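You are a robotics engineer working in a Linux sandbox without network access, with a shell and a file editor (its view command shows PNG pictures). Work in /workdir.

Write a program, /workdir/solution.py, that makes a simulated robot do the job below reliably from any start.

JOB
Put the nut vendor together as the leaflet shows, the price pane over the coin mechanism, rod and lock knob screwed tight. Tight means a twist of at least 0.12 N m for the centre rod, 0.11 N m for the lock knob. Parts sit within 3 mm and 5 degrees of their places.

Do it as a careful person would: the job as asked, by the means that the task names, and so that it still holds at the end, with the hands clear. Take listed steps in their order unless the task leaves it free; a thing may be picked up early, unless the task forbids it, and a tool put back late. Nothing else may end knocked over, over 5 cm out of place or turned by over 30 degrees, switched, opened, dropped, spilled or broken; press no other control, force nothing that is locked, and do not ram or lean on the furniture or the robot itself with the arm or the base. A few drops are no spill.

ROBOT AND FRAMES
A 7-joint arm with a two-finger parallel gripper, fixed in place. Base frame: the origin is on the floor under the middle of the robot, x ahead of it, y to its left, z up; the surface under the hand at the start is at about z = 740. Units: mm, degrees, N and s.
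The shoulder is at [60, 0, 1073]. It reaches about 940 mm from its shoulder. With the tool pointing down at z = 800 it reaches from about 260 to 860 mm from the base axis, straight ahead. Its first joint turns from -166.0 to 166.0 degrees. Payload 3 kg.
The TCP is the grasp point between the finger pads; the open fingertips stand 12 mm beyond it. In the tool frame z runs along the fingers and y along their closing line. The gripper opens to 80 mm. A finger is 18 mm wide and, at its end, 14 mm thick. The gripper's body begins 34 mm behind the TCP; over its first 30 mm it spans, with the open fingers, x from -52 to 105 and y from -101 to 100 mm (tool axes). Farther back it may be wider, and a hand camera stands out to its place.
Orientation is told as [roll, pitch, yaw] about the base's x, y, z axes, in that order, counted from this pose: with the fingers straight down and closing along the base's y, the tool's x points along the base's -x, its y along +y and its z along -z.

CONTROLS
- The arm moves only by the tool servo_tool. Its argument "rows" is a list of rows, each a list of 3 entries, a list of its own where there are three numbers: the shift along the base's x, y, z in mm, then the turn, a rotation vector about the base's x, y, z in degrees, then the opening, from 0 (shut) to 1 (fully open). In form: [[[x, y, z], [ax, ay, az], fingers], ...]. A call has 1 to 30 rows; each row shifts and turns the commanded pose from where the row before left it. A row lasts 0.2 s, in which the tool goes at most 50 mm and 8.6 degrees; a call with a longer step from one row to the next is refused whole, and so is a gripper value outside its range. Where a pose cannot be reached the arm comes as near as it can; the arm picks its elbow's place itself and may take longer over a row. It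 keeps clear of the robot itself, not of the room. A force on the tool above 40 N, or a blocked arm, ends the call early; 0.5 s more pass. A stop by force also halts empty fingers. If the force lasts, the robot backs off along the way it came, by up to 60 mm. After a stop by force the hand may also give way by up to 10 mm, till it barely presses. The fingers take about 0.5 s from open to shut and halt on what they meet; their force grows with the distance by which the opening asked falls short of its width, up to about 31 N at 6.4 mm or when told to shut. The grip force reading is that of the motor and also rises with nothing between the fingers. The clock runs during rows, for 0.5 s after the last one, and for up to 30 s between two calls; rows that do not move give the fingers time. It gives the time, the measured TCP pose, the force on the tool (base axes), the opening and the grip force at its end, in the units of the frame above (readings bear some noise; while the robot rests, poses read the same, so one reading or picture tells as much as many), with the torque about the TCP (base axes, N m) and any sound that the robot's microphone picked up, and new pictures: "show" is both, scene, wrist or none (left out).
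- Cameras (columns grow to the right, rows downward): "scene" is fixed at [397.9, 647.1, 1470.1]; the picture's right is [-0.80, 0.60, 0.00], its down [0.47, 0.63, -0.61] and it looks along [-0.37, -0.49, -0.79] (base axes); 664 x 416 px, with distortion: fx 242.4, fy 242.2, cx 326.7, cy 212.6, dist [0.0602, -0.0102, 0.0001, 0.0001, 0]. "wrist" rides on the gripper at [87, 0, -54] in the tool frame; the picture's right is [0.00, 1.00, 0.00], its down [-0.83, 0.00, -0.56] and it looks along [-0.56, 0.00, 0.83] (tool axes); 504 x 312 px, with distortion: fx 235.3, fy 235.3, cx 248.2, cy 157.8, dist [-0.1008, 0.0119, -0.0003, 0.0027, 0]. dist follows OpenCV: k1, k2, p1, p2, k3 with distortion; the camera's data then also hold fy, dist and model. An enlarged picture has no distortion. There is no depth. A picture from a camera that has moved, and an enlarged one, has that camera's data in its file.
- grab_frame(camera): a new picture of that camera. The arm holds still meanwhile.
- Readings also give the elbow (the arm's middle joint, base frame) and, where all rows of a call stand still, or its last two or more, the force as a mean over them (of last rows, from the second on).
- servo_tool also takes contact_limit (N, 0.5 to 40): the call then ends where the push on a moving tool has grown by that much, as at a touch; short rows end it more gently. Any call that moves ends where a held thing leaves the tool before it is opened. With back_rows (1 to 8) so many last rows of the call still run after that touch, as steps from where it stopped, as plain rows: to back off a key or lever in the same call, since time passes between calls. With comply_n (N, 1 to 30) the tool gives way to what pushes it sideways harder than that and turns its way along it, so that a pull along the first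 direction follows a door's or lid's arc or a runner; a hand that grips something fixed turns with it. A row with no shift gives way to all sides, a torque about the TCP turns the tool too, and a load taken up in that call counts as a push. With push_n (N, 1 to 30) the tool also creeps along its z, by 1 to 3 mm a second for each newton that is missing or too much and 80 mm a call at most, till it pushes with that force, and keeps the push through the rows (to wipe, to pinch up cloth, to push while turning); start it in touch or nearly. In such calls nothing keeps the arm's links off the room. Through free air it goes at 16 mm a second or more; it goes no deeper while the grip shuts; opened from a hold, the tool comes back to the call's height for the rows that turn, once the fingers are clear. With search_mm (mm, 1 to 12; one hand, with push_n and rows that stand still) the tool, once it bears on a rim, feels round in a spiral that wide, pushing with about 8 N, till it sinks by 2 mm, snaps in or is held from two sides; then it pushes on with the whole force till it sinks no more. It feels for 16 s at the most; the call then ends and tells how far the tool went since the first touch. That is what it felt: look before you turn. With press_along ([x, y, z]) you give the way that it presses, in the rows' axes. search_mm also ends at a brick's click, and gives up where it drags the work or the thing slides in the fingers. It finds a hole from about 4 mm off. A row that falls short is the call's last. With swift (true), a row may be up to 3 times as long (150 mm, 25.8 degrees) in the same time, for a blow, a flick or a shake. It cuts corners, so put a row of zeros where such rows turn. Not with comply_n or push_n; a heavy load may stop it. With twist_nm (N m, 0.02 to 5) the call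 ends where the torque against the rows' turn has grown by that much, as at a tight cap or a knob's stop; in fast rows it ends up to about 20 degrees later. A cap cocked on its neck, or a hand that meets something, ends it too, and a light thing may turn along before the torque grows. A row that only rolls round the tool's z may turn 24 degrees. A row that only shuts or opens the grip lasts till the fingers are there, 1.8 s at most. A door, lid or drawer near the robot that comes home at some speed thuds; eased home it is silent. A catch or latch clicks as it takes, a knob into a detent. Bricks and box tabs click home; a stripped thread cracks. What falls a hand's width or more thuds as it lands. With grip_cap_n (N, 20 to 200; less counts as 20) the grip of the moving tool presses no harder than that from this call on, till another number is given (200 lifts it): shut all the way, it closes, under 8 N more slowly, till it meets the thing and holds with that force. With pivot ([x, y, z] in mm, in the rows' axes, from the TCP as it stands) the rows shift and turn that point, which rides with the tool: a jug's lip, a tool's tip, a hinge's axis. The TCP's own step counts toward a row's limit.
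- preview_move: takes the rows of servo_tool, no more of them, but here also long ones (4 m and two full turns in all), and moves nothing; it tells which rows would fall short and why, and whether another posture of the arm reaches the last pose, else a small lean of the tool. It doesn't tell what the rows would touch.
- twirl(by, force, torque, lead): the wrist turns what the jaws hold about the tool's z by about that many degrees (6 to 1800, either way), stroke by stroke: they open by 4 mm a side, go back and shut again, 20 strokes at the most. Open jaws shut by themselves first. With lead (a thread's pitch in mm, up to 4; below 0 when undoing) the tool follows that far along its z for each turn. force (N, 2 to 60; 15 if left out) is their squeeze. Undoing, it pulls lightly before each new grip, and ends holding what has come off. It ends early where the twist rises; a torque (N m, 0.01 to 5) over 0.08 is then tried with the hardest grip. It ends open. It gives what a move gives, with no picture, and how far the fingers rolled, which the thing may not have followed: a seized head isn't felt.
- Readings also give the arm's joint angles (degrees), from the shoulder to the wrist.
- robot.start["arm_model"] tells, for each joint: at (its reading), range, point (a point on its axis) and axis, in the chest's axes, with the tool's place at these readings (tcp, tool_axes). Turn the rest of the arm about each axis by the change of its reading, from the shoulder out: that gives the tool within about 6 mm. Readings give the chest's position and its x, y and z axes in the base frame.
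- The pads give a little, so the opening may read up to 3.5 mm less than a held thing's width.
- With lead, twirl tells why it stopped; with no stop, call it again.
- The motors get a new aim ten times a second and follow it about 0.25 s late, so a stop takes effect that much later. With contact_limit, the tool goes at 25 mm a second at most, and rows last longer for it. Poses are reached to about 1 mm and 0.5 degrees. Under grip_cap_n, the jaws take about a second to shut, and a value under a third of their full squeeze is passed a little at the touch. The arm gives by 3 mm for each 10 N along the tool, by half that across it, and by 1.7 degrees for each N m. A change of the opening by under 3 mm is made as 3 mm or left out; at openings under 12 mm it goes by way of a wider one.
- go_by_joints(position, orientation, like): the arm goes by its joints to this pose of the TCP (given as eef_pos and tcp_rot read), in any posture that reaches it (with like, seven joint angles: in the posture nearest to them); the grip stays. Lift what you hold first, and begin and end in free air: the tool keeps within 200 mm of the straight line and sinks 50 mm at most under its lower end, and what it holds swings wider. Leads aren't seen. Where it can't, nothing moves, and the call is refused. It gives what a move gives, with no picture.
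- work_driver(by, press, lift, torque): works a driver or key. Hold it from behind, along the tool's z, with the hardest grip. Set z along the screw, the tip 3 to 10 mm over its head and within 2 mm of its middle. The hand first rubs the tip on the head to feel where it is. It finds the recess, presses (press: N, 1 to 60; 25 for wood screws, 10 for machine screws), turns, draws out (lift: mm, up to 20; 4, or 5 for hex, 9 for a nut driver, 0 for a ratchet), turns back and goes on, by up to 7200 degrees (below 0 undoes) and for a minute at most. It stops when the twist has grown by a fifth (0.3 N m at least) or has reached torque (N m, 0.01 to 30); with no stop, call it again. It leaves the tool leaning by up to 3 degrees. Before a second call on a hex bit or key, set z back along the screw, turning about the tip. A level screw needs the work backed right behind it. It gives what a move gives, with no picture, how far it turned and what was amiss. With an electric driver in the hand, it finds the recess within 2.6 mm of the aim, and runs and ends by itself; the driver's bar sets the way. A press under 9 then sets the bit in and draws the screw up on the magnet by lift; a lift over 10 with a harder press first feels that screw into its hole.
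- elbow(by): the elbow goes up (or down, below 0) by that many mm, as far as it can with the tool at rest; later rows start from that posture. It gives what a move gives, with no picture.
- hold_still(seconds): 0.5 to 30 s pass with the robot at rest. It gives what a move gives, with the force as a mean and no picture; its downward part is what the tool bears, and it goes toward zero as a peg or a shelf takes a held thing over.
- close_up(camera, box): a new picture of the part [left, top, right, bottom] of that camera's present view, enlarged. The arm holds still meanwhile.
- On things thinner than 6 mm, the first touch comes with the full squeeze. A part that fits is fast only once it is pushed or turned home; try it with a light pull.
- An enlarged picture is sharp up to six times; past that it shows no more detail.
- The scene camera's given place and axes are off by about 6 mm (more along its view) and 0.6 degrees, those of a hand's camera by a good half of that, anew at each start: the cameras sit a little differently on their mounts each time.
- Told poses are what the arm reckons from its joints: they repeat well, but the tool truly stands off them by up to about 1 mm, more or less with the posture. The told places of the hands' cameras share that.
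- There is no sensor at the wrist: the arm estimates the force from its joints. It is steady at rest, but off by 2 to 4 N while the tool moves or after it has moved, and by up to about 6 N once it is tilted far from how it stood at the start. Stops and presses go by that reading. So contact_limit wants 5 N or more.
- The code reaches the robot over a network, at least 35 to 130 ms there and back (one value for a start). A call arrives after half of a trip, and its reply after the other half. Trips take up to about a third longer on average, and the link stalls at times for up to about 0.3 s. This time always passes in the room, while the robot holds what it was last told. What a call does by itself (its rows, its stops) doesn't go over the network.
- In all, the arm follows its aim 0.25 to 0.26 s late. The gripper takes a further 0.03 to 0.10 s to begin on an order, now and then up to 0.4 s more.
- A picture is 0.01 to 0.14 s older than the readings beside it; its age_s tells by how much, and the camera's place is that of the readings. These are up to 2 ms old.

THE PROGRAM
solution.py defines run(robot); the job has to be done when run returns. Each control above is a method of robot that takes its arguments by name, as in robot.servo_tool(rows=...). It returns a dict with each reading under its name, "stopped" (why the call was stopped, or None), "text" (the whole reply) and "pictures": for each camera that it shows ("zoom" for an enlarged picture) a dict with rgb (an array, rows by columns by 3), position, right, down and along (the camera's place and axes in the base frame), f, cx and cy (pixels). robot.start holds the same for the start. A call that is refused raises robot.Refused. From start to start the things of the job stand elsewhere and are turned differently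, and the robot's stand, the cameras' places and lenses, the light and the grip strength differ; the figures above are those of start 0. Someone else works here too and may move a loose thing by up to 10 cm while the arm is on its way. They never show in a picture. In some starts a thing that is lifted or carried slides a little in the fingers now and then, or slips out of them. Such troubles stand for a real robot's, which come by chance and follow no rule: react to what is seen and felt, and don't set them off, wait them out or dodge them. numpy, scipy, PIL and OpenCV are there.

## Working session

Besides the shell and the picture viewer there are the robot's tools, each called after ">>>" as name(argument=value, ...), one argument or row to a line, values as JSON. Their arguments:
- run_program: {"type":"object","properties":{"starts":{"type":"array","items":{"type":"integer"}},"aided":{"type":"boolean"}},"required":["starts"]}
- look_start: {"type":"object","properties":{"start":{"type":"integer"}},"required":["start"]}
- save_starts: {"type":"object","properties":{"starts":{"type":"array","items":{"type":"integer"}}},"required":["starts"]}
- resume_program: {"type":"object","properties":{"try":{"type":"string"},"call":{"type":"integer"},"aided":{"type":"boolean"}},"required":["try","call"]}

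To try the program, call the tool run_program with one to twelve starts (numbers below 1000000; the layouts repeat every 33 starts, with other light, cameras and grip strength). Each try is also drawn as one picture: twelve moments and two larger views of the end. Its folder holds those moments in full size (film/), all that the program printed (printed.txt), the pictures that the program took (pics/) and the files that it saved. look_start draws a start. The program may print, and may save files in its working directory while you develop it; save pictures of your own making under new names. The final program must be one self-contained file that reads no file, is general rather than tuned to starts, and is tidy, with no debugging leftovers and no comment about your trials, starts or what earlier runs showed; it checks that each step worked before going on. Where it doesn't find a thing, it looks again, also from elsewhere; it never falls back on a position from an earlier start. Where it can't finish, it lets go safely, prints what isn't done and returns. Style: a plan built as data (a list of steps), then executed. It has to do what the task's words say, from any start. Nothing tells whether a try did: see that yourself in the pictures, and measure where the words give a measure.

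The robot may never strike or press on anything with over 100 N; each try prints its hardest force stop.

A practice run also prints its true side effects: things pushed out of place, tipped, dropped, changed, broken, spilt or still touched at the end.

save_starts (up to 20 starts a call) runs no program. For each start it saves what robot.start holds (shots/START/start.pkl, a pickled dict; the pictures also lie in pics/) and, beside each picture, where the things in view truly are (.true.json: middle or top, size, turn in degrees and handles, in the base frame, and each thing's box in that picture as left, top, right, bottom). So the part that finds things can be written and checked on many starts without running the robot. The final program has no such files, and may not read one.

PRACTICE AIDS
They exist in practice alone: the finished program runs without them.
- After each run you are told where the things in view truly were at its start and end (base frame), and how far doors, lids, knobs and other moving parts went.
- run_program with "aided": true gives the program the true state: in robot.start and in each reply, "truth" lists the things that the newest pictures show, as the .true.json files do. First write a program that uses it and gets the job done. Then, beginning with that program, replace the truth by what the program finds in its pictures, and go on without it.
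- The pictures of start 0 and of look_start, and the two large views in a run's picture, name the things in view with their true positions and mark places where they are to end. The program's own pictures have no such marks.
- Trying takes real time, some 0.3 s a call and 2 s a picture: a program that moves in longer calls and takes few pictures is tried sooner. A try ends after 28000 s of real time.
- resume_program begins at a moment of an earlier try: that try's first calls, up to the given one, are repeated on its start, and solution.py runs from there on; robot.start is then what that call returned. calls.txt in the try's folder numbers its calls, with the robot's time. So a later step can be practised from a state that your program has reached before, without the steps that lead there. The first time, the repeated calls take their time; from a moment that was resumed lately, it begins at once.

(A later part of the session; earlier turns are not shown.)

```bash
cd /workdir; cat dev/p1_geom.py dev/p2_vision.py
```

```text
import contextlib
import copy
import functools
import itertools
from collections import namedtuple

import cv2
import numpy as np
from scipy.spatial.transform import Rotation

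TABLE = 740.0
UP = np.array([0.0, 0.0, 1.0])
SIX_WAYS = np.vstack([np.eye(3), -np.eye(3)])
DICE = np.random.default_rng(0)


# ---------------------------------------------------------------- poses

def pose(x=0.0, y=0.0, z=0.0, yaw=0.0):
    c, s = np.cos(np.radians(yaw)), np.sin(np.radians(yaw))
    return np.array([[c, -s, 0, x], [s, c, 0, y], [0, 0, 1, z], [0, 0, 0, 1.0]])


def frame(rot=np.eye(3), at=(0, 0, 0)):
    T = np.eye(4)
    T[:3, :3], T[:3, 3] = rot, at
    return T


def turn(vector):
    return Rotation.from_rotvec(np.asarray(vector, float), degrees=True).as_matrix()


def turn_between(A, B):
    """Rotation vector (degrees, base axes) that takes pose A's axes to pose B's."""
    return Rotation.from_matrix(B[:3, :3] @ A[:3, :3].T).as_rotvec(degrees=True)


def inv(T):
    return np.linalg.inv(T)


def apply(T, points):
    return np.asarray(points, float) @ T[:3, :3].T + T[:3, 3]


def shifted(T, by):
    return frame(T[:3, :3], T[:3, 3] + by)


def nudged(T, step, about):
    """T shifted by step[:3] and turned by step[3:] (degrees) about a point."""
    R = turn(step[3:])
    return frame(R @ T[:3, :3], about + R @ (T[:3, 3] - about) + step[:3])


def upright(T, z):
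    """T standing level at the height z."""
    return pose(T[0, 3], T[1, 3], z, yaw_of(T))


def yaw_of(T):
    return np.degrees(np.arctan2(T[1, 0] - T[0, 1], T[0, 0] + T[1, 1]))


def lean_of(T):
    """The angle by which T leans from upright, counted about its own x."""
    return np.degrees(np.copysign(np.arccos(np.clip(T[2, 2], -1, 1)), T[2, 1]))


def wrap(angle, period=360.0):
    return (angle + period / 2) % period - period / 2


def norm(v):
    return np.linalg.norm(v, axis=-1)


def unit(v):
    return v / np.maximum(norm(v), 1e-9)[..., None]


# ---------------------------------------------------------------- shapes

class Prism:
    """An upright prism, round or with a convex outline; a hole if cut."""

    def __init__(self, z0, z1, outline=None, centre=None, radius=None, cut=False, edges="tbs"):
        self.z0, self.z1, self.cut, self.edges = z0, z1, cut, edges
        self.outline, self.centre, self.radius = outline, centre, radius
        if outline is not None:
            side = unit(np.roll(outline, -1, 0) - outline)
            self.normals = np.c_[side[:, 1], -side[:, 0]]
            self.offsets = (self.normals * outline).sum(1)
        else:
            angles = np.arange(16) * np.pi / 8
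            outline = centre + radius * np.c_[np.cos(angles), np.sin(angles)]
        self.corners = np.array([(x, y, z) for x, y in outline for z in (z0, z1)])
        self.low, self.high = self.corners.min(0), self.corners.max(0)

    def holds(self, p):
        inside = (p[:, 2] >= self.z0) & (p[:, 2] <= self.z1)
        q = p[inside, :2]
        if self.outline is None:
            inside[inside] = ((q - self.centre) ** 2).sum(1) <= self.radius ** 2
        else:
            inside[inside] = (q @ self.normals.T <= self.offsets).all(1)
        return inside

    def samples(self, gap, edges):
        """Points and directions along the top (t), bottom (b) and upright (s) edges."""
        def line(a, b):
            n = min(int(norm(b - a) / gap + 0.937), 70 if a[2] == b[2] else 40)
            share = (np.arange(n) + 0.5)[:, None] / max(n, 1)
            return np.c_[a + share * (b - a), np.tile(unit(b - a), (n, 1))]

        out = [np.zeros((0, 6))]
        for z in [z for key, z in (("t", self.z1), ("b", self.z0)) if key in edges]:
            if self.outline is None:
                n = max(16, int(2 * np.pi * self.radius / gap + 0.437))
                a = (np.arange(n) + 0.5) * 2 * np.pi / n
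                ring = self.centre + self.radius * np.c_[np.cos(a), np.sin(a)]
                out.append(np.c_[ring, np.full(n, z), -np.sin(a), np.cos(a), np.zeros(n)])
            else:
                out += [line(np.r_[a, z], np.r_[b, z]) for a, b in zip(self.outline, np.roll(self.outline, -1, 0))]
        if self.outline is not None and "s" in edges:
            out += [line(np.r_[a, self.z0], np.r_[a, self.z1]) for a in self.outline]
        return np.vstack(out)


def block(x0, x1, y0, y1, z0, z1, **more):
    (x0, x1), (y0, y1) = sorted((x0, x1)), sorted((y0, y1))
    return Prism(z0, z1, outline=np.array([[x0, y0], [x1, y0], [x1, y1], [x0, y1]], float), **more)


def square(side, z0, z1, x=0.0, y=0.0, **more):
    return block(x - side / 2, x + side / 2, y - side / 2, y + side / 2, z0, z1, **more)


def disc(diameter, z0, z1, x=0.0, y=0.0, **more):
    return Prism(z0, z1, centre=np.array([x, y], float), radius=diameter / 2, **more)


class Shape:
    """Prisms added and cut in their order, with the outer edges that a picture can show."""

    def __init__(self, prisms, gap=2.0, clear=False):
        self.prisms, self.gap, self.clear = prisms, gap, clear
        self.lows, self.highs = np.array([(p.low, p.high) for p in prisms if not p.cut]).transpose(1, 0, 2)
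        self.low, self.high = self.lows.min(0), self.highs.max(0)
        self.middle, self.tall = (self.low + self.high) / 2, self.high[2] > 80
        self.corners = np.array(list(itertools.product(*zip(self.low, self.high))))
        self.outline = np.vstack([p.corners for p in prisms if not p.cut])
        self.points, self.tangents, self.outward = self.outer([p.samples(gap, p.edges) for p in prisms])
        rims = [self.outer([p.samples(max(gap, 2.5), "t")])[0] for p in prisms]
        self.walls = np.vstack([rim - depth * UP for p, rim in zip(prisms, rims)
                                for depth in np.arange(0, p.z1 - p.z0, 5)])

    def all_round(self):
        """The same shape with all of its edges, for views from any side."""
        prisms = [copy.copy(prism) for prism in self.prisms]
        for prism in prisms:
            prism.edges = "tbs"
        return Shape(prisms, max(self.gap, 1.0), self.clear)

    def resting(self, lean):
        """The shape's pose at that lean about its x, with its middle over the origin and its lowest point level with it."""
        T = frame(turn((lean, 0, 0)))
        return shifted(T, -np.r_[apply(T, self.middle)[:2], apply(T, self.outline)[:, 2].min()])

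    def outer(self, samples):
        """Those edge samples that lie on a convex edge: their points, directions and outward normals."""
        p, t = np.hsplit(np.vstack(samples), 2)
        a = unit(np.cross(t, np.where(np.abs(t[:, 2:]) > 0.5, [0.8, 0.6, 0], UP)))
        angles = np.radians(np.arange(16) * 22.5 + 11)[:, None, None]
        ring = np.cos(angles) * a + np.sin(angles) * np.cross(t, a)
        filled = self.holds((p + 0.2 * ring).reshape(-1, 3)).reshape(16, -1)
        kept = (filled.sum(0) > 0) & (filled.sum(0) < 7)
        return p[kept], t[kept], -unit((ring * filled[..., None]).sum(0))[kept]

    def holds(self, p):
        inside = np.zeros(len(p), bool)
        near = np.flatnonzero(((p >= self.low - 1) & (p <= self.high + 1)).all(1))
        for prism in self.prisms if len(near) else ():
            inside[near[prism.holds(p[near])]] = not prism.cut
        return inside

    def distance(self, points, most=np.inf):
        """The least distance, up to `most`, from the points to the boxes round the solid pieces; below 0 inside."""
        points = points[((points > self.low - most) & (points < self.high + most)).all(1)]
        beyond = np.maximum(self.lows - points[:, None], points[:, None] - self.highs)
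        return (norm(np.maximum(beyond, 0)) + np.minimum(beyond.max(-1), 0)).min(initial=most)

    def edges_from(self, eye):
        """The edges, with the flanks of round pieces as seen from the eye (own axes)."""
        out = [np.c_[self.points, self.tangents, self.outward]]
        for c in self.prisms:
            if c.outline is None and not c.cut and "s" in c.edges:
                d = eye[:2] - c.centre
                if norm(d) > 2 * c.radius:
                    n = int((c.z1 - c.z0) / self.gap + 0.937)
                    z = c.z0 + (np.arange(n) + 0.5) / n * (c.z1 - c.z0)
                    for side in (-1, 1):
                        a = np.arctan2(d[1], d[0]) + side * np.arccos(c.radius / norm(d))
                        r = np.array([np.cos(a), np.sin(a)])
                        out.append(np.c_[np.tile(c.centre + c.radius * r, (n, 1)), z, np.tile(np.r_[UP, r, 0], (n, 1))])
        out = np.vstack(out)
        return out[:, :3], out[:, 3:6], out[:, 6:]

    def hides(self, points, eye):
        """Which of the points this shape hides from the eye (own axes)."""
        hidden = np.zeros(len(points), bool)
        ray = unit(eye - points)
        ray[np.abs(ray) < 1e-9] = 1e-9
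        a, b = (self.low - points) / ray, (self.high - points) / ray
        near = np.maximum(np.minimum(a, b).max(1), 0)
        far = np.minimum(np.maximum(a, b).min(1), norm(eye - points))
        through = np.flatnonzero(far > near)
        if len(through) and not self.clear:
            steps = np.r_[0.1, 0.5, 1.0, np.arange(1.8, (far - near)[through].max(), 1.6)]
            along = near[through, None] + steps
            rows, cols = np.nonzero(along < far[through, None])
            hit = self.holds(points[through[rows]] + along[rows, cols, None] * ray[through[rows]])
            hidden[through[rows[hit]]] = True
        return hidden


# ---------------------------------------------------------------- pictures and fitting

class View:
    """A picture without distortion, its camera's pose, and the things that hide others in it."""

    def __init__(self, picture, mount=np.eye(4), screens=()):
        self.rgb, self.f = picture["rgb"], picture["f"]
        self.centre = np.array([picture["cx"], picture["cy"]]) - 0.5
        axes = np.array([picture["right"], picture["down"], picture["along"]]).T
        self.told = frame(Rotation.from_matrix(axes).as_matrix(), picture["position"])
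        self.pose = self.told @ mount
        self.size = np.array(self.rgb.shape[1::-1])
        self.screens = list(screens)
        self.smooth = cv2.GaussianBlur(self.rgb.astype(np.float32), (0, 0), 0.7)

    @property
    def eye(self):
        return self.pose[:3, 3]

    def project(self, points):
        q = (points - self.eye) @ self.pose[:3, :3]
        return q[..., :2] / np.maximum(q[..., 2:], 1.0) * self.f + self.centre

    def within(self, pixels, margin=3):
        return ((pixels > margin) & (pixels < self.size - 1 - margin)).all(-1)

    def scale(self, point):
        """Pixels to a millimetre at that point."""
        return self.f / max((point - self.eye) @ self.pose[:3, 2], 1.0)

    def colours(self, pixels):
        flat = pixels.reshape(len(pixels), -1, 2).astype(np.float32)
        got = cv2.remap(self.smooth, flat, None, cv2.INTER_CUBIC, borderMode=cv2.BORDER_REPLICATE)
        return got.reshape(pixels.shape[:-1] + (3,))

    def hidden(self, points, others=()):
        out = np.zeros(len(points), bool)
        for shape, T in [*others, *self.screens]:
            out |= shape.hides(apply(inv(T), points), apply(inv(T), self.eye))
        return out

    def visible(self, shape, T, others=(), most=1500):
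        """The shape's edge points and directions (own axes) that this view shows."""
        p, t, outward = (a[::1 + len(a) // most] for a in shape.edges_from(apply(inv(T), self.eye)))
        keep = self.within(self.project(apply(T, p)))
        keep &= norm(np.cross(unit(apply(inv(T), self.eye) - p), t)) > 0.2
        keep[keep] = ~self.hidden(apply(T, p[keep] + 0.15 * outward[keep]), [(shape, T), *others])
        return p[keep], t[keep]

    def lines(self, T, p, t):
        """Pixels of edge points and the unit normals of their edges in the picture."""
        at = self.project(apply(T, p))
        along = unit(self.project(apply(T, p + 0.1 * t)) - at)
        return at, np.c_[-along[:, 1], along[:, 0]]

    def edges_near(self, at, normal, reach):
        """For each point, the offset to the likeliest edge along its normal, and that edge's strength."""
        steps = np.arange(-reach - 1.5, reach + 1.6, 0.5)
        along = np.c_[normal[:, 1], -normal[:, 0]]
        grid = at[:, None] + steps[:, None] * normal[:, None]
        strip = np.mean([self.colours(grid + k * along[:, None]) for k in (-1.5, 0, 1.5)], 0)
        slope = norm(strip[:, 2:] - strip[:, :-2])
        steps = steps[2:-2]
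        left, mid, right = slope[:, :-2], slope[:, 1:-1], slope[:, 2:]
        strength = np.clip((mid - 1.5) / (mid + 5.0), 0, 1) * ((mid >= left) & (mid > right))
        best = np.argmax(strength * np.exp(-0.5 * (steps / (0.8 * reach)) ** 2), 1)
        pick = np.arange(len(at)), best
        bend = np.minimum(left[pick] - 2 * mid[pick] + right[pick], -1e-6)
        return steps[best] + np.clip(0.25 * (left[pick] - right[pick]) / bend, -0.5, 0.5), strength[pick]

    def strip_end(self, point, across, reach, second):
        """The end of a strip 3 mm wide, within reach of the point.

        There the strip changes its look, and again `second` mm on, while the ground beside it does not.
        """
        middles = point + np.arange(-reach, reach, 0.1)[:, None] * unit(np.cross(point - self.eye, across))
        lanes = np.array([-0.75, -0.25, 0.25, 0.75]) + np.array([[0], [-3.4], [3.4]])
        pixels = self.project(middles[:, None, None] + lanes[..., None] * across)
        profile = cv2.blur(self.colours(pixels).mean(2), (1, 5))
        slope, middles = norm(profile[4:] - profile[:-4]), middles[2:-2]
        clarity = slope[:, 0] / (slope[:, 0] + 1.5 * slope[:, 1:].sum(1) + 30)
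        clarity += 0.8 * np.roll(clarity, -round(10 * second))
        return middles[np.argmax(clarity * (1.5 + np.exp(-(norm(middles - point) / 2) ** 2)))]

    def strip_offset(self, points, across):
        """How far across from the points lies the middle of a strip 2 to 3 mm wide."""
        steps = np.arange(-34, 35) * 0.1
        profile = self.colours(self.project(points[:, None] + steps[:, None] * across)).mean(0)
        slope = np.convolve(norm(profile[2:] - profile[:-2]), [1, 2, 1], "same")
        middles = np.arange(17, len(slope) - 17)
        mirrored = sum(np.minimum(slope[middles - half], slope[middles + half]) for half in range(8, 18))
        return steps[1 + middles[np.argmax(mirrored)]]

    def responses(self, spread):
        """For eight edge directions, how clearly such an edge runs within `spread` pixels."""
        gx, gy = (cv2.Sobel(self.smooth, -1, *d, ksize=3) / 8 for d in ((1, 0), (0, 1)))
        slopes = [norm(gx * np.cos(a) + gy * np.sin(a)) for a in np.arange(8) * np.pi / 8]
        size = 2 * int(spread) + 1
        kernel = cv2.getStructuringElement(cv2.MORPH_ELLIPSE, (size, size))
        out = []
        for k, slope in enumerate(slopes):
            clean = np.maximum(slope - 1.5 * slopes[k - 4] - 1.5, 0).astype(np.float32)
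            out.append(cv2.GaussianBlur(cv2.dilate(clean / (clean + 5), kernel), (0, 0), 0.5 + 0.5 * spread))
        return np.array(out)


def scan(views, shape, poses, shifts, spread, others=(), keep=1):
    """Tries each pose with each shift, `spread` mm apart; gives the best shift of the best poses.

    A place that a like shape takes up does not count.
    """
    scores = np.zeros((len(poses), len(shifts)))
    for view in views:
        maps = view.responses(0.6 * spread * view.scale(apply(poses[0], shape.middle)))
        for score, T in zip(scores, poses):
            p, t = view.visible(shape, T, others, 500)
            if len(p) >= 12:
                normal = view.lines(T, p, t)[1]
                bins = np.round(np.arctan2(normal[:, 1], normal[:, 0]) * 8 / np.pi).astype(int) % 8
                at = view.project(apply(T, p) + shifts[:, None])
                u, v = np.clip(np.round(at), 0, view.size - 1).astype(int).transpose(2, 0, 1)
                score += np.where(view.within(at, 0), maps[bins, v, u], 0.1).mean(1)
    middles = np.array([apply(T, shape.middle) for T in poses])[:, None] + shifts
    for twin in [at for other, at in others if (other.high == shape.high).all()]:
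        scores[norm(middles - apply(twin, shape.middle)) < 12] = 0
    best = np.argsort(-scores.max(1), kind="stable")[:keep]
    return [shifted(poses[k], shifts[scores[k].argmax()]) for k in best if scores[k].any()]


def level_scan(view, shape, T, span, count, yaws, others, keep=1):
    """A scan over level shifts up to `span` and the given turns."""
    grid = np.linspace(-span, span, 2 * count + 1)
    poses = [nudged(T, np.array([0, 0, 0, 0, 0, yaw]), apply(T, shape.middle)) for yaw in yaws]
    return scan([view], shape, poses, np.array([(x, y, 0) for x in grid for y in grid]), span / count, others, keep)


def adjust(items, slack, values, reaches):
    """Finds the values that draw shapes' edges onto the edges in pictures.

    items: (view, shape, place, others), where place(values) is the shape's pose.
    slack: how far each value is expected to lie from zero.
    Gives the values and, for each item, the numbers of edge points that fit and that are in view.
    """
    stiff = np.diag(1 / np.maximum(np.asarray(slack, float), 1e-3) ** 2)
    for k, reach in enumerate(reaches):
        if k in (0, 2):
            seen = [view.visible(shape, place(values), others) for view, shape, place, others in items]
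        counts = np.array([len(p) for p, _ in seen])
        if counts.sum() < 10:
            return values, 0 * counts, counts
        rows, errors, strengths = [], [], []
        for (view, _, place, _), (p, t) in zip(items, seen):
            if len(p):
                at, normal = view.lines(place(values), p, t)
                offset, strength = view.edges_near(at, normal, reach)
                moved = [view.project(apply(place(values + step), p)) for step in 0.01 * np.eye(len(values))]
                rows.append(((np.array(moved) - at) * normal).sum(-1).T / 0.01)
                errors.append(offset)
                strengths.append(strength)
        J, error, strength = np.vstack(rows), np.concatenate(errors), np.concatenate(strengths)
        trust = strength * np.repeat(np.minimum(1.0, 60 / np.maximum(counts, 1)), counts) / 0.35 ** 2
        step = np.zeros(len(values))
        for width in (1.5 * reach, 1.0 * reach, 0.7 * reach, 0.7 * reach):
            w = trust * np.clip(1 - ((error - J @ step) / width) ** 2, 0, 1) ** 2
            step = np.linalg.solve(J.T @ (J * w[:, None]) + stiff, J.T @ (w * error) - stiff @ values)
        values = values + step
    good = (np.abs(error - J @ step) < 0.9) & (strength > 0.2)
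    return values, np.array([part.sum() for part in np.split(good, np.cumsum(counts)[:-1])]), counts


Fit = namedtuple("Fit", "pose share points")


def fit(views, shape, prior, slack, others=(), start=None, about=None, axes=np.eye(3), reaches=(6, 4, 2.5, 1.5, 1.5)):
    """The shape's pose in the views, and the share of its visible edge points that lie on edges.

    slack: the expected error of `prior`, as shifts (mm) and turns (degrees)
    along `axes` about the shape's point `about`. The search begins at `start`.
    """
    about = shape.middle if about is None else about
    pivot = apply(prior, about)

    def place(values):
        return nudged(prior, np.r_[axes @ values[:3], axes @ values[3:]], pivot)

    start = prior if start is None else start
    values = np.r_[(apply(start, about) - pivot) @ axes, turn_between(prior, start) @ axes]
    values, good, counts = adjust([(view, shape, place, others) for view in views], slack, values, reaches)
    return Fit(place(values), good.sum() / max(counts.sum(), 1), int(counts.sum()))


ON_TABLE = (6, 6, 0.3, 0.1, 0.1, 6)
UNCALIBRATED = (6, 6, 6, 0.4, 0.4, 6)


def match(view, kind, rough, span, others=(), any_yaw=False, slack=ON_TABLE):
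    """The best fit of a part on the level of a rough pose, within `span` of it."""
    shape = kind.shape
    step = np.clip(400 / norm(rough[:2, :3] @ (shape.high - shape.low)), 2.5, 8)
    yaws = np.arange(0, kind.period, step) if any_yaw else step * np.arange(-2, 3)
    fits = [Fit(rough, 0.0, 0)]
    yaws, fine_yaws = (yaws, [-step / 3, 0, step / 3]) if kind.period else ([0], [0])
    for coarse in level_scan(view, shape, rough, span, 10, yaws, others, 3):
        for fine in level_scan(view, shape, coarse, 1 + span / 8, 5, fine_yaws, others):
            fits.append(fit([view], shape, fine, slack, others, reaches=(4, 3, 2, 1.5, 1.5)))
    best = max(fits, key=lambda found: found.share)
    if any_yaw and kind.period == 360 and best.points:
        pivot = apply(best.pose, (0, kind.patch[2], shape.middle[2]))
        for yaw in (90, 180, 270):
            turned = nudged(best.pose, np.array([0, 0, 0, 0, 0, yaw]), pivot)
            fits.append(fit([view], shape, turned, slack, others, reaches=(4, 3, 2, 1.5, 1.5)))
    return max(fits, key=lambda found: found.share)


def jostled(kind, T, by):
    """T turned at random by about that many degrees; a slender part with corners by more about its axis."""
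    angles = DICE.normal(0, by, 3) * (1, 1, 2.7 if kind.period and kind.shape.tall else 1)
    return T @ nudged(np.eye(4), np.r_[0, 0, 0, angles], kind.shape.middle)


def match_fallen(views, kind, lean, place, others):
    """The best fit of a part that lies at about that lean near the place, in a view from above and slanting ones.

    Its share is cut where other things would hide much of the part, and is none if it would lie in the table.
    """
    shape = kind.shape.all_round
    lying = kind._replace(shape=shape, period=360 if lean % 180 else kind.period)
    poses = [match(views[0], lying, place @ shape.resting(lean), 30, others, any_yaw=True).pose]
    for spread, rise in ((3, 5), (2, 3), (1.3, 2), (0.8, 2)):
        poses += [jostled(kind, T, 2.4 * spread) for T in poses for _ in range(24 // len(poses))]
        shifts = np.vstack([np.zeros(3), spread * DICE.normal(0, (2.5, 2.5, rise), (1000, 3))])
        poses = scan(views, shape, poses, shifts, spread, others, 4) or poses[:1]
    fits = [fit(views, shape, T, (2, 2, 2, 3, 3, 3), others, reaches=(5, 4, 3, 2.5, 2, 2)) for T in poses]
    T, share, points = max(fits, key=lambda found: found.share * found.points ** 0.5)
    whole = sum(len(view.visible(shape, T)[0]) for view in views)
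    sunk = max(0, TABLE - apply(T, shape.outline)[:, 2].min())
    return Fit(shifted(T, sunk * UP), share * min(1, points / (0.7 * whole + 1)) * (sunk < 4), points)
```

```bash
cd /workdir; cat dev/p3_parts.py dev/p4_arm.py
```

```text
# ---------------------------------------------------------------- the parts
# Each part's origin is on its underside; its front is its -y.

def body_shape():
    return Shape([square(141, 0, 8, edges=""), square(130.3, 8, 84.5, edges="ts"),
                  square(120.1, 12, 84.5, cut=True, edges="t"),
                  block(-25.15, 25.15, -65.15, -60.05, 39.3, 84.5, cut=True),
                  block(-24, 24, -85, -65, 8, 34, edges=""), block(-60, 60, 12.4, 15.4, 12, 22, edges="t"),
                  disc(12, 12, 112.3), disc(6, 112.3, 128, edges="s")])


def mechanism_shape():
    return Shape([block(-29.85, 29.85, -6.05, -3.25, 0, 44, edges="ts"),
                  block(-24.4, 24.4, -3.25, 2.5, 0, 44, edges="ts"),
                  block(-24.4, 24.4, 2.5, 3.3, 0, 35.8, edges=""),
                  block(-29.85, 29.85, 3.3, 6.05, 0, 35.8, edges="ts"),
                  block(-18.5, 18.5, 6.05, 17.6, 0.5, 33),
                  block(-16.3, 16.3, -19.5, -9.2, 13, 19.5, edges="t")], 1.2)


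def drawer_shape():
    return Shape([block(-57.7, 57.7, -20.15, 20.15, 0, 49.8, edges="t"),
                  block(-55.4, 55.4, -17.8, 17.8, 2, 49.8, cut=True, edges="t"),
                  block(-1.9, 1.9, -17.3, 17.3, 2, 69.7)])


def deck_shape():
    return Shape([square(118, 0, 6.7, edges=""), square(130, 6.7, 26.8), disc(84.2, 10.9, 26.8, cut=True),
                  *[square(14.6, 10.9, 26.8, x, y, cut=True, edges="t") for x, y in CORNERS],
                  disc(12.8, 0, 10.9, cut=True, edges="t"), disc(20.6, 0, 10.9, 0, -27, cut=True, edges="t"),
                  disc(8, 26.8, 35, 0, -47), disc(4, 35, 42.5, 0, -47)])


def wheel_shape():
    return Shape([disc(81.7, 0, 13.7), disc(21.5, 13.7, 23.8), disc(13, 0, 23.8, cut=True, edges="t"),
                  *[disc(22.9, 0, 13.7, x, y, cut=True, edges="t") for x, y in POCKETS]], 1.5)


def sleeve_shape():
    return Shape([disc(22.1, 0, 12.1), disc(27.1, 12.1, 20.2), disc(21, 12.1, 20.2, cut=True, edges="t")], 1.0)


def cover_shape():
    arc = np.radians(np.linspace(-54.2, 54.2, 13) - 90)
    sector = np.vstack([[0, 0], 41 * np.c_[np.cos(arc), np.sin(arc)]])
    return Shape([disc(25.8, 0, 2.7), Prism(0, 2.7, sector, edges="t"),
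                  block(-6.9, 6.9, -52, -40, 0, 2.7), block(-1.75, 1.75, -38.6, -17.4, 2.7, 19.6),
                  disc(7.1, 0, 2.7, cut=True, edges="t"), disc(5, 0, 2.7, 0, -47, cut=True, edges="t")], 1.0)


def rod_shape():
    return Shape([disc(16, 0, 79), disc(5.9, 79, 110, edges="s")], 1.0)


def post_shape():
    return Shape([square(5.8, 0, 110, edges="t"),
                  *[square(4.8, 0, 110, x, y) for x in (-4.5, 4.5) for y in (-4.5, 4.5)]], 0.6)


def pane_shape():
    return Shape([block(-51, 51, -1.5, 1.5, 0, 93)], clear=True)


def lid_shape():
    return Shape([square(132.9, 0, 10), disc(39.3, 10, 21.5), disc(7.4, 0, 21.5, cut=True, edges="t")])


def knob_shape():
    return Shape([disc(26.8, 0, 15, edges=""), disc(22, 15, 19.1, edges="t"), disc(7, 0, 8, cut=True, edges="")], 0.7)


def post_rack_shape():
    return Shape([block(-55, 55, -75, 75, 0, 19.6), square(18, 5, 19.6, *ROD_HOLE, cut=True, edges="t"),
                  *[square(16.4, 5, 19.6, x, y, cut=True, edges="t") for x, y in POST_HOLES]])


def pane_rack_shape():
    return Shape([block(-62, 62, -75, 75, 0, 19.6),
                  *[block(-53, 53, y - 2.25, y + 2.25, 5, 19.6, cut=True, edges="t") for y in SLOTS]])


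def leaflet_shape():
    """The leaning leaflet and its easel, as steps that begin at its lower edge."""
    return Shape([block(-220, 220, 0.5 * z - 10, 190, z, z + 15) for z in range(0, 270, 15)], 8.0)


CORNERS = [(x, y) for x in (-54.6, 54.6) for y in (-54.6, 54.6)]
POCKETS = [(26.3 * np.cos(a), 26.3 * np.sin(a)) for a in np.radians([90, 210, 330])]
POST_HOLES = [(x, y) for x in (-28, 28) for y in (0, 50)]
ROD_HOLE = (0, -50)
SLOTS = (-54, -18, 18, 54)
CHAMFER = 2.0

# period: the turn after which the part looks the same (0 if round)
# patch: the width, length, middle's y and height of the coloured patch that it shows from above
# enough: the share of its edges that must fit a picture
# leans: how it may come to lie after a fall; enough_fallen: the share that must then fit three pictures
Kind = namedtuple("Kind", "name shape period colour patch enough leans enough_fallen",
                  defaults=(None, None, 0.5, (), 0.5))

BODY = Kind("body", body_shape(), 360, "red", (130, 130, 0, 84))
MECHANISM = Kind("coin mechanism", mechanism_shape(), 360, "grey", (56, 26, 2, 33), 0.5, (44, 119, -90, -144), 0.55)
DRAWER = Kind("coin drawer", drawer_shape(), 180, "dark", (116, 40, 0, 50))
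DECK = Kind("deck", deck_shape(), 360, "dark", (130, 130, 0, 27))
WHEEL = Kind("wheel", wheel_shape(), 120, "white", (74, 74, 0, 14))
SLEEVE = Kind("sleeve", sleeve_shape(), 0, "orange", (24, 24, 0, 18), 0.5, (78, 180))
COVER = Kind("chute cover", cover_shape(), 360, "blue", (44, 44, -22, 3))
ROD = Kind("centre rod", rod_shape(), 0, "grey", (16, 90, 0, 14), 0.5, (30, 60, 90), 0.46)
POST = Kind("post", post_shape(), 90, "grey", (14, 100, 0, 14), 0.5, (30, 60, 90), 0.6)
PANE = Kind("clear pane", pane_shape(), 180)
PRICE_PANE = PANE._replace(name="price pane")
LID = Kind("lid", lid_shape(), 90, "red", (133, 133, 0, 9))
KNOB = Kind("lock knob", knob_shape(), 0, "grey", (24, 24, 0, 18), 0.7, (90, 180), 0.4)
POST_RACK = Kind("post rack", post_rack_shape(), 360, "wood", (110, 150, 0, 19))
PANE_RACK = Kind("pane rack", pane_rack_shape(), 180, "wood", (124, 150, 0, 19))
LEAFLET = Kind("leaflet", leaflet_shape(), 360)


@functools.lru_cache(maxsize=None)
def finger_shape(opening, pads=True):
    """Both fingers in the tool's frame."""
    pieces = ((11, 27, -34, -11), (10, 20, -11, -5), (9, 14.5, -5, 11.5))[:3 if pads else 2]
    return Shape([block(-half, half, side * opening / 2, side * (opening / 2 + thick), z0, z1)
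                  for side in (-1, 1) for half, thick, z0, z1 in pieces], 3.0)


PALM = Shape([block(-23, 23, -101, 101, -64, -34), block(-32, 32, -104, 104, -100, -64),
              block(-46, 46, -104, 104, -160, -100), block(-52, -23, -23, 23, -90, -34),
              block(23, 106, -18, 18, -100, -38)], 12.0)


# ---------------------------------------------------------------- the arm

DOWN = np.diag([-1.0, 1.0, -1.0])
SHOULDER = np.array([60.0, 0.0, 1073.0])
NEAREST, FARTHEST = 222, 713
WRIST = 56.0


class Trouble(Exception):
    """A step did not go as it should."""


def tool_pose(at, yaw, tilt=0.0):
    """Fingers down at that yaw; a tilt above 0 raises the camera's side."""
    return frame(turn((0, 0, yaw)) @ turn((0, tilt, 0)) @ DOWN, at)


def bearing(point):
    return np.degrees(np.arctan2(point[1], point[0] - SHOULDER[0]))


def radius(point):
    return np.hypot(point[0] - SHOULDER[0], point[1])


def heading(T):
    return np.degrees(np.arctan2(-T[0, 1], T[1, 1]))


def twist(T):
    """The tool's yaw against the arm's bearing, counted within the last joint's range."""
    return wrap(heading(T) - bearing(T[:3, 3]) - 45) + 45


def stretch(T):
    """The distance from the shoulder to the wrist that the pose takes."""
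    d = T[:3, 3] - 207 * T[:3, 2] - SHOULDER
    along = d @ T[:3, 2]
    return np.hypot(norm(d - along * T[:3, 2]) - 88, along)


def wrist_balls(T):
    """The middles of balls of the radius WRIST that wrap the wrist and the forearm's end."""
    axis = T[:3, 2]
    top = T[:3, 3] - 207 * axis
    left = unit(np.cross(top - SHOULDER, axis))
    wrist = top - 88 * np.cross(axis, left)
    back = unit(UP - unit((wrist - SHOULDER) * (1, 1, 0)))
    offsets = ((0, 0), (40, 0), (78, 0), (78, 70), (50, 150))
    return np.array([top, *[wrist + aside * left + along * back for aside, along in offsets]])


def reachable(T):
    return NEAREST < stretch(T) < FARTHEST and -108 < twist(T) < 198


def farther(T, by=2.0):
    """T, shifted away from the arm's foot."""
    return shifted(T, by * unit((T[:3, 3] - SHOULDER) * (1, 1, 0)))


def within_reach(T):
    """T, drawn in toward the arm's foot or pushed out from it as far as it has to be."""
    while stretch(T) > FARTHEST and radius(T[:3, 3]) > 300:
        T = farther(T, -2)
    while stretch(T) < NEAREST:
        T = farther(T)
    return T


def sweep(A, B, pace):
    """Poses from A to B round the arm's foot, turning the way that the wrist allows."""
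    ends = [np.array([radius(T[:3, 3]), bearing(T[:3, 3]), T[2, 3], twist(T)]) for T in (A, B)]
    leans = [Rotation.from_matrix(turn((0, 0, -heading(T))) @ T[:3, :3] @ DOWN).as_rotvec(degrees=True) for T in (A, B)]
    d = ends[1] - ends[0]
    length = norm(np.array([d[0], np.radians(d[1]) * max(ends[0][0], ends[1][0]), d[2]]))
    n = int(max(length / 42, norm(np.r_[d[1] + d[3], leans[1] - leans[0]]) / 7.7) / pace) + 1
    out = []
    for share in np.arange(1, n + 1) / n:
        r, b, z, t = ends[0] + share * d
        lean = leans[0] + share * (leans[1] - leans[0])
        out.append(frame(turn((0, 0, b + t)) @ turn(lean) @ DOWN,
                         (SHOULDER[0] + r * np.cos(np.radians(b)), r * np.sin(np.radians(b)), z)))
    return out


def step_between(A, B):
    """The shift and the turn that lead from pose A to pose B."""
    return np.r_[B[:3, 3] - A[:3, 3], turn_between(A, B)]


def part_way(A, B, share):
    return nudged(A, share * step_between(A, B), A[:3, 3])


def line(A, B, step=40.0):
    """Poses from A to B on a straight line."""
    move = step_between(A, B)
    n = int(max(norm(move[:3]) / step, norm(move[3:]) / min(7.8, step))) + 1
    return [part_way(A, B, k / n) for k in range(1, n + 1)]


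def eased(start, poses):
    """The poses with a slow first and last row; none if they go nowhere."""
    if norm(step_between(start, poses[-1])) < 0.01:
        return []
    return [part_way(start, poses[0], 0.3), *poses[:-1], part_way([start, *poses][-2], poses[-1], 0.7), poses[-1]]


class Arm:
    """Keeps the measured pose and the commanded one, and turns poses into rows."""

    def __init__(self, robot):
        self.robot, self.opening = robot, 80.0
        self.read(robot.start)
        self.aim = self.pose

    def read(self, reply):
        turned = Rotation.from_euler("xyz", reply["tcp_rot"], degrees=True).as_matrix()
        self.pose = frame(turned @ DOWN, reply["eef_pos"])
        self.width, self.joints = reply["width"], reply["joint angles"]
        return reply["stopped"]

    def call(self, control, **arguments):
        """Works a control of the robot; gives the reason if it was stopped."""
        try:
            return self.read(control(**arguments))
        except self.robot.Refused as refusal:
            raise Trouble(f"the robot refused a move ({refusal})") from None

    @property
    def at(self):
        return self.pose[:3, 3]

    def rows(self, poses):
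        return [[(B[:3, 3] - A[:3, 3]).tolist(), turn_between(A, B).tolist(), self.opening / 80]
                for A, B in zip([self.aim, *poses], poses)]

    def follow(self, poses, **options):
        """Goes through the poses; gives the reason if it was stopped."""
        for k in range(0, len(poses), 30):
            stopped = self.call(self.robot.servo_tool, rows=self.rows(poses[k:k + 30]), **options)
            self.aim = poses[k:k + 30][-1]
            if stopped or "push_n" in options or norm(self.at - self.aim[:3, 3]) > 8:
                self.aim = self.pose
                return stopped
        return None

    def move(self, T, step=40.0, **options):
        return self.follow(line(self.aim, T, step), **options)

    def shift(self, by, step=40.0, **options):
        return self.move(shifted(self.aim, by), step, **options)

    def roll(self, by, step=7.8, **options):
        return self.move(nudged(self.aim, np.r_[0, 0, 0, by * UP], self.aim[:3, 3]), step, **options)

    def fingers(self, opening, **options):
        self.opening = float(np.clip(opening, 0, 80))
        self.follow([self.aim], **options)

    def twirl(self, by, squeeze, torque, pitch):
        """Screws a part on; gives whether the twist rose to the torque."""
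        stopped = self.call(self.robot.twirl, by=by, force=squeeze, torque=torque, lead=pitch)
        self.aim, self.opening = self.pose, self.width
        return "rose to the torque" in (stopped or "")

    def wound_up(self, limit):
        """Whether the elbow has drifted to one side by more than the limit, or the wrist is past its working range."""
        drift = np.abs([self.joints[0] - bearing(self.at), self.joints[2]]).max()
        return drift > limit or not -114 < twist(self.pose) < 204 or abs(self.joints[6] + twist(self.pose)) > 120

    def unwind(self, T):
        """Goes by the joints to a pose in free air, with the elbow straight up; a wide swing is made in stages."""
        angles = Rotation.from_matrix(T[:3, :3] @ DOWN).as_euler("xyz", degrees=True).tolist()
        usual = np.array([bearing(T[:3, 3]), 0, 0, 120, 0, 60, -twist(T)])
        share = 1.0
        for _ in range(8):
            try:
                like = self.joints + share * (usual - self.joints)
                self.call(self.robot.go_by_joints, position=T[:3, 3].tolist(), orientation=angles, like=like.tolist())
            except Trouble:
                share /= 2
                continue
            self.aim = self.pose
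            if share == 1:
                return
            share = 1.0

    def error(self, T, point=(0, 0, 0)):
        """The shift of a point of the tool, and the turn, that are missing to the pose T."""
        return np.r_[apply(T, point) - apply(self.pose, point), turn_between(self.pose, T)]

    def corrected(self, T):
        """The aim that should bring the tool to T, given how far it now lags its aim."""
        return nudged(T, self.error(self.aim), T[:3, 3])

    def land(self, T, point=(0, 0, 0)):
        """Brings a point of the tool exactly to where the pose T has it.

        The joints stick on very small moves, so each correction comes down from a little hop.
        """
        for k in range(12):
            error = self.error(T, point)
            if norm(error[:2]) <= 0.25 + 0.025 * k and abs(error[2]) <= 1.0 and norm(error[3:]) <= 0.5 + 0.02 * k:
                break
            aim = nudged(self.aim, max(0.35, 0.9 - 0.25 * k) * error, apply(self.aim, point))
            stopped = self.follow([*line(self.aim, shifted(aim, 5 * UP)), shifted(aim, 2.5 * UP), aim])
            if stopped:
                return stopped
        return None
```

```bash
cd /workdir; sed -n 1,260p dev/p5_bench.py
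```

```text
# ---------------------------------------------------------------- finding things

CELL = 4.0


def colour_classes(view):
    """Masks of the picture's colours, judged against the green of the table."""
    log = np.log(np.maximum(view.smooth, 0) + 4)
    green = log[..., 1] - (log[..., 0] + log[..., 2]) / 2
    table = (green > 0.11) & (green < 0.27) & (np.abs(log[..., 0] - log[..., 2]) < 0.28)
    if table.mean() < 0.03:
        return None
    log = log - np.median(log[table], 0)
    a, b, light = log[..., 0] - log[..., 1], log[..., 2] - log[..., 1], log.max(-1)
    plain = (a > 0.075) & (a < 0.33) & (b > 0.02) & (b < 0.35)
    return {"table": (np.abs(a) < 0.08) & (np.abs(b) < 0.08),
            "red": (a > 0.38) & (b > -0.1) & (b < 0.3),
            "orange": (b < -0.42) & (a > 0.3 - 0.2 * b),
            "yellow": (b < -0.65) & (a < 0.28 - 0.2 * b),
            "wood": (a > 0.26) & (a < 0.56) & (b < -0.06) & (b > -0.5),
            "blue": (b > 0.3) & (a < 0.08),
            "white": plain & (light > 0.3),
            "paper": plain & (light > -0.05),
            "dark": plain & (light < -0.08),
            "grey": plain | (light < -0.9)}


def silhouette(view, items):
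    """A mask of the pixels that the shapes cover."""
    mask = np.zeros(view.rgb.shape[:2], np.uint8)
    for shape, T in items:
        for prism in shape.prisms:
            if not prism.cut:
                pixels = np.clip(view.project(apply(T, prism.corners)), -3000, 3000)
                cv2.fillConvexPoly(mask, cv2.convexHull(np.round(pixels).astype(np.int32)), 1)
    return cv2.dilate(mask, np.ones((5, 5), np.uint8)) > 0


def largest_patch(mask, opening):
    """The convex outline (cells) of a mask's largest piece."""
    mask = cv2.morphologyEx(mask.astype(np.uint8), cv2.MORPH_OPEN, np.ones((opening, opening), np.uint8))
    contours = cv2.findContours(mask, cv2.RETR_EXTERNAL, cv2.CHAIN_APPROX_SIMPLE)[0]
    return cv2.convexHull(max(contours, key=cv2.contourArea)) if contours else None


class Chart:
    """What wide views show, laid out on a level grid round the robot."""

    ORIGIN, SIZE = np.array([-500.0, -1100.0]), (420, 550)

    def __init__(self, views, table=None):
        self.views = [(view, classes) for view, classes in zip(views, map(colour_classes, views)) if classes]
        self.xy = self.ORIGIN + CELL * np.stack(np.meshgrid(*map(np.arange, self.SIZE)), -1)
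        self.table = table
        if table is None:
            self.table = np.zeros(self.xy.shape[:2], np.uint8)
            outline = largest_patch(self.layer("table", 0) > 0.4, 7)
            if outline is not None:
                cv2.fillConvexPoly(self.table, outline, 1)

    def layer(self, colour, height, others=()):
        """How surely each cell shows the colour at that height, leaving out what the others hide."""
        points = np.dstack([self.xy, np.full(self.xy.shape[:2], TABLE + height)])
        total, weight = np.zeros((2, *points.shape[:2]))
        for view, classes in self.views:
            free = ~silhouette(view, [*view.screens, *others])
            pair = np.dstack([classes[colour] & free, free]).astype(np.float32)
            got = cv2.remap(pair, view.project(points).astype(np.float32), None, cv2.INTER_LINEAR)
            steep = unit(view.eye - points)[..., 2] ** 4
            total, weight = total + steep * got[..., 0], weight + steep * got[..., 1]
        return (total / (weight + 0.01)).astype(np.float32)

    def on_table(self, point):
        cell = np.round((point[:2] - self.ORIGIN) / CELL).astype(int)
        return (cell >= 0).all() and (cell < self.SIZE).all() and self.table[cell[1], cell[0]] > 0

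    def candidates(self, kind, others, level, count=7):
        """Rough poses at which the colours suggest such a part, the likeliest first."""
        width, length, middle, height = kind.patch
        layer = self.layer(kind.colour, level - TABLE + height, others)
        layer *= cv2.erode(self.table, np.ones((7, 7), np.uint8))
        half = int(np.hypot(width, length) / 2 / CELL) + 5
        offsets = CELL * np.stack(np.meshgrid(*[np.arange(-half, half + 1)] * 2), -1)
        yaws = np.arange(0, 90 if width == length else 180, 10)
        scores = []
        for yaw in yaws:
            beyond = (np.abs(offsets @ pose(yaw=yaw)[:2, :2]) - (width / 2, length / 2)).max(-1)
            inside, ring = beyond <= 0, (beyond > 2) & (beyond < 16)
            scores.append(cv2.filter2D(layer, -1, inside / inside.sum() - 0.7 * ring / ring.sum()))
        best, yaw = np.max(scores, 0), yaws[np.argmax(scores, 0)]
        best[norm(self.xy - SHOULDER[:2]) > 930] = 0
        for shape, T in others:
            if shape is LEAFLET.shape:
                local = (self.xy - T[:2, 3]) @ T[:2, :2]
                best[((local > shape.low[:2] - 25) & (local < shape.high[:2] + 25)).all(-1)] = 0
        for _ in range(count):
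            cell = np.unravel_index(best.argmax(), best.shape)
            if best[cell] < 0.08:
                return
            yield pose(*self.xy[cell], level, yaw[cell]) @ pose(0, -middle)
            best[norm(self.xy - self.xy[cell]) < 20 + 0.5 * max(width, length)] = 0

    def leaflet(self):
        """The pose of the leaflet's lower edge: the side of the largest sheet that faces the robot."""
        paper = ((self.layer("paper", 0) > 0.45) & (self.table > 0)).astype(np.uint8)
        outline = largest_patch(cv2.morphologyEx(paper, cv2.MORPH_CLOSE, np.ones((3, 3), np.uint8)), 3)
        if outline is None:
            return None
        corners = self.ORIGIN + CELL * cv2.approxPolyDP(outline, 3, True)[:, 0]
        sides = [((a + b) / 2, b - a) for a, b in zip(corners, np.roll(corners, -1, 0))]
        middle, along = max(sides, key=lambda side: np.linalg.det([side[1], unit(side[0] - SHOULDER[:2])]))
        return pose(*middle, TABLE, np.degrees(np.arctan2(along[1], along[0]))) if norm(along) > 200 else None


class Thing:
    """A part, where it stood at first and is now believed to be, the level on which it stands and what it stands in."""

    def __init__(self, kind, T, level=TABLE, carrier=None):
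        self.kind, self.shape, self.first = kind, kind.shape, T
        self.pose, self.level, self.carrier = T, level, carrier
        self.astray = False

    @property
    def root(self):
        return self.carrier.root if self.carrier else self

    @property
    def middle(self):
        return apply(self.pose, self.shape.middle)

    @property
    def corners(self):
        return apply(self.pose, self.shape.corners)


def ring_pose(r, angle, z, tilt):
    return tool_pose((SHOULDER[0] + r * np.cos(np.radians(angle)), r * np.sin(np.radians(angle)), z), angle, tilt)


class Bench:
    """The arm, its camera and all that is known of the things on the table."""

    def __init__(self, robot):
        self.robot, self.arm = robot, Arm(robot)
        self.lens = robot.start["pictures"]["wrist"]
        self.camera = inv(self.arm.pose) @ View(self.lens).told
        self.mount = np.eye(4)
        self.things, self.chart = [], None
        self.held, self.in_hand = None, None

    def all(self, kind):
        return [thing for thing in self.things if thing.kind is kind]

    def others(self, *left_out):
        """Shapes and poses of the things, but for the given ones."""
        if self.held:
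            self.held.pose = self.arm.pose @ self.in_hand
        return [(thing.shape, thing.pose) for thing in self.things if thing not in left_out]

    def relocate(self, thing, T):
        """Notes a thing's new pose; what stands in it goes along."""
        for rider in self.things:
            if rider.carrier is thing:
                self.relocate(rider, T @ inv(thing.pose) @ rider.pose)
        thing.pose = T

    @contextlib.contextmanager
    def supposing(self):
        """Lets things be moved in thought; afterwards they are noted where they were."""
        noted = [(thing.pose, thing.level, thing.carrier) for thing in self.things]
        try:
            yield
        finally:
            for thing, state in zip(self.things, noted):
                thing.pose, thing.level, thing.carrier = state

    # ------------------------------------------------------------ moving

    def headroom(self, T):
        """How far the tool must rise from T to pass well over everything."""
        fingers = apply(T, finger_shape(round(self.arm.opening)).corners)
        pieces = [fingers, *[apply(T, prism.corners) for prism in PALM.prisms]]
        pieces += [middle + WRIST * SIX_WAYS for middle in wrist_balls(T)]
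        if self.held:
            pieces.append(apply(T @ self.in_hand, self.held.shape.corners))
        rise = TABLE + 25 - min(piece[:, 2].min() for piece in pieces)
        for shape, place in self.others(self.held):
            back = inv(upright(place, place[2, 3]))
            for piece in pieces:
                q = apply(back, piece)
                under = ((q.min(0) - 15 < shape.highs) & (q.max(0) + 15 > shape.lows))[:, :2].all(1)
                if under.any():
                    rise = max(rise, shape.highs[under, 2].max() + 18 - q[:, 2].min())
        return rise

    def route(self, goal):
        """Poses that lead up, over everything on the way, and down to the goal; a squat load is kept low."""
        start = self.arm.aim
        pace = 0.7 if self.held else 1
        climb = 22 if self.held and not self.held.shape.tall else 0
        gain = max(0, goal[2, 3] - start[2, 3])
        path = [start, *sweep(start, shifted(goal, (start[2, 3] - goal[2, 3]) * UP), pace)]
        needs = [max(z + self.headroom(within_reach(shifted(T, z * UP))) for z in {0, gain}) for T in path[1:]]
        needs = np.maximum.accumulate([0, *needs, gain])
        rises = [(needs[k + 1:] - climb * np.arange(len(path) - k)).max() for k in range(len(path))]
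        path = [within_reach(shifted(T, rise * UP)) for T, rise in zip(path, rises)]
        across = [T for A, B in zip(path, path[1:]) for T in line(A, B, 49)]
        poses = []
        for leg in (line(start, path[0]), across, line(path[-1], goal)):
            poses += eased((poses or [start])[-1], leg)
        return poses

    def unwind(self):
        """Rises well over everything and brings the joints back to their usual posture."""
        arm = self.arm
        clear = shifted(arm.aim, max(0, self.headroom(arm.aim)) * UP)
        high = shifted(arm.aim, (TABLE + (500 if self.held else 420) - arm.aim[2, 3]) * UP)
        high = farther(high, np.clip(radius(arm.at), 400, 600) - radius(arm.at))
        arm.follow(eased(arm.aim, [*line(arm.aim, within_reach(clear)), *line(within_reach(clear), high)]))
        arm.unwind(nudged(high, np.r_[0, 0, 0, (45 - twist(high)) * UP], high[:3, 3]))

    def travel(self, goal):
        """Goes to the goal; if the arm falls short, it tries once more from its usual posture."""
        arm = self.arm
        for unwinding in (arm.wound_up(80 if self.held else 35), True):
            if unwinding:
                self.unwind()
            stopped = arm.follow(self.route(goal))
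            if stopped:
                raise Trouble(f"the arm was stopped on its way ({stopped})")
            if norm(arm.error(goal)) < 6:
                return
        raise Trouble("the arm cannot get to its goal")

    def dip_to(self, goal):
        """Goes to a goal that may lie between taller things, feeling its way down there; False if it meets one."""
        depth = self.headroom(goal) - 15
        self.travel(within_reach(shifted(goal, depth * UP)) if depth > 0 else goal)
        return depth <= 0 or not self.arm.move(goal, 8, contact_limit=10)

    def aimed(self, point, distance, turned, tilt):
        """The tool's pose whose camera looks at the point from that distance."""
        T = tool_pose((0, 0, 0), bearing(point) + turned, tilt)
        return shifted(T, point - apply(T @ self.camera, (0, 0, distance)))

    def go_above(self, T):
        """Goes to T, or as near to it as the arm's reach and the things below allow."""
        self.travel(within_reach(shifted(T, max(0, self.headroom(T)) * UP)))

    def overlook(self, point, turned=0):
        """Goes high over the point, to see it from as straight above as the arm allows."""
        poses = [self.aimed(point, (TABLE + 420 - point[2]) / np.cos(np.radians(34 - tilt)), turned, tilt)
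                 for tilt in (30, 22, 14, 6, -2, -10)]
        self.travel(within_reach(next((T for T in poses if stretch(T) < 660), poses[-1])))

    # ------------------------------------------------------------ looking

    def pixels(self, points):
```

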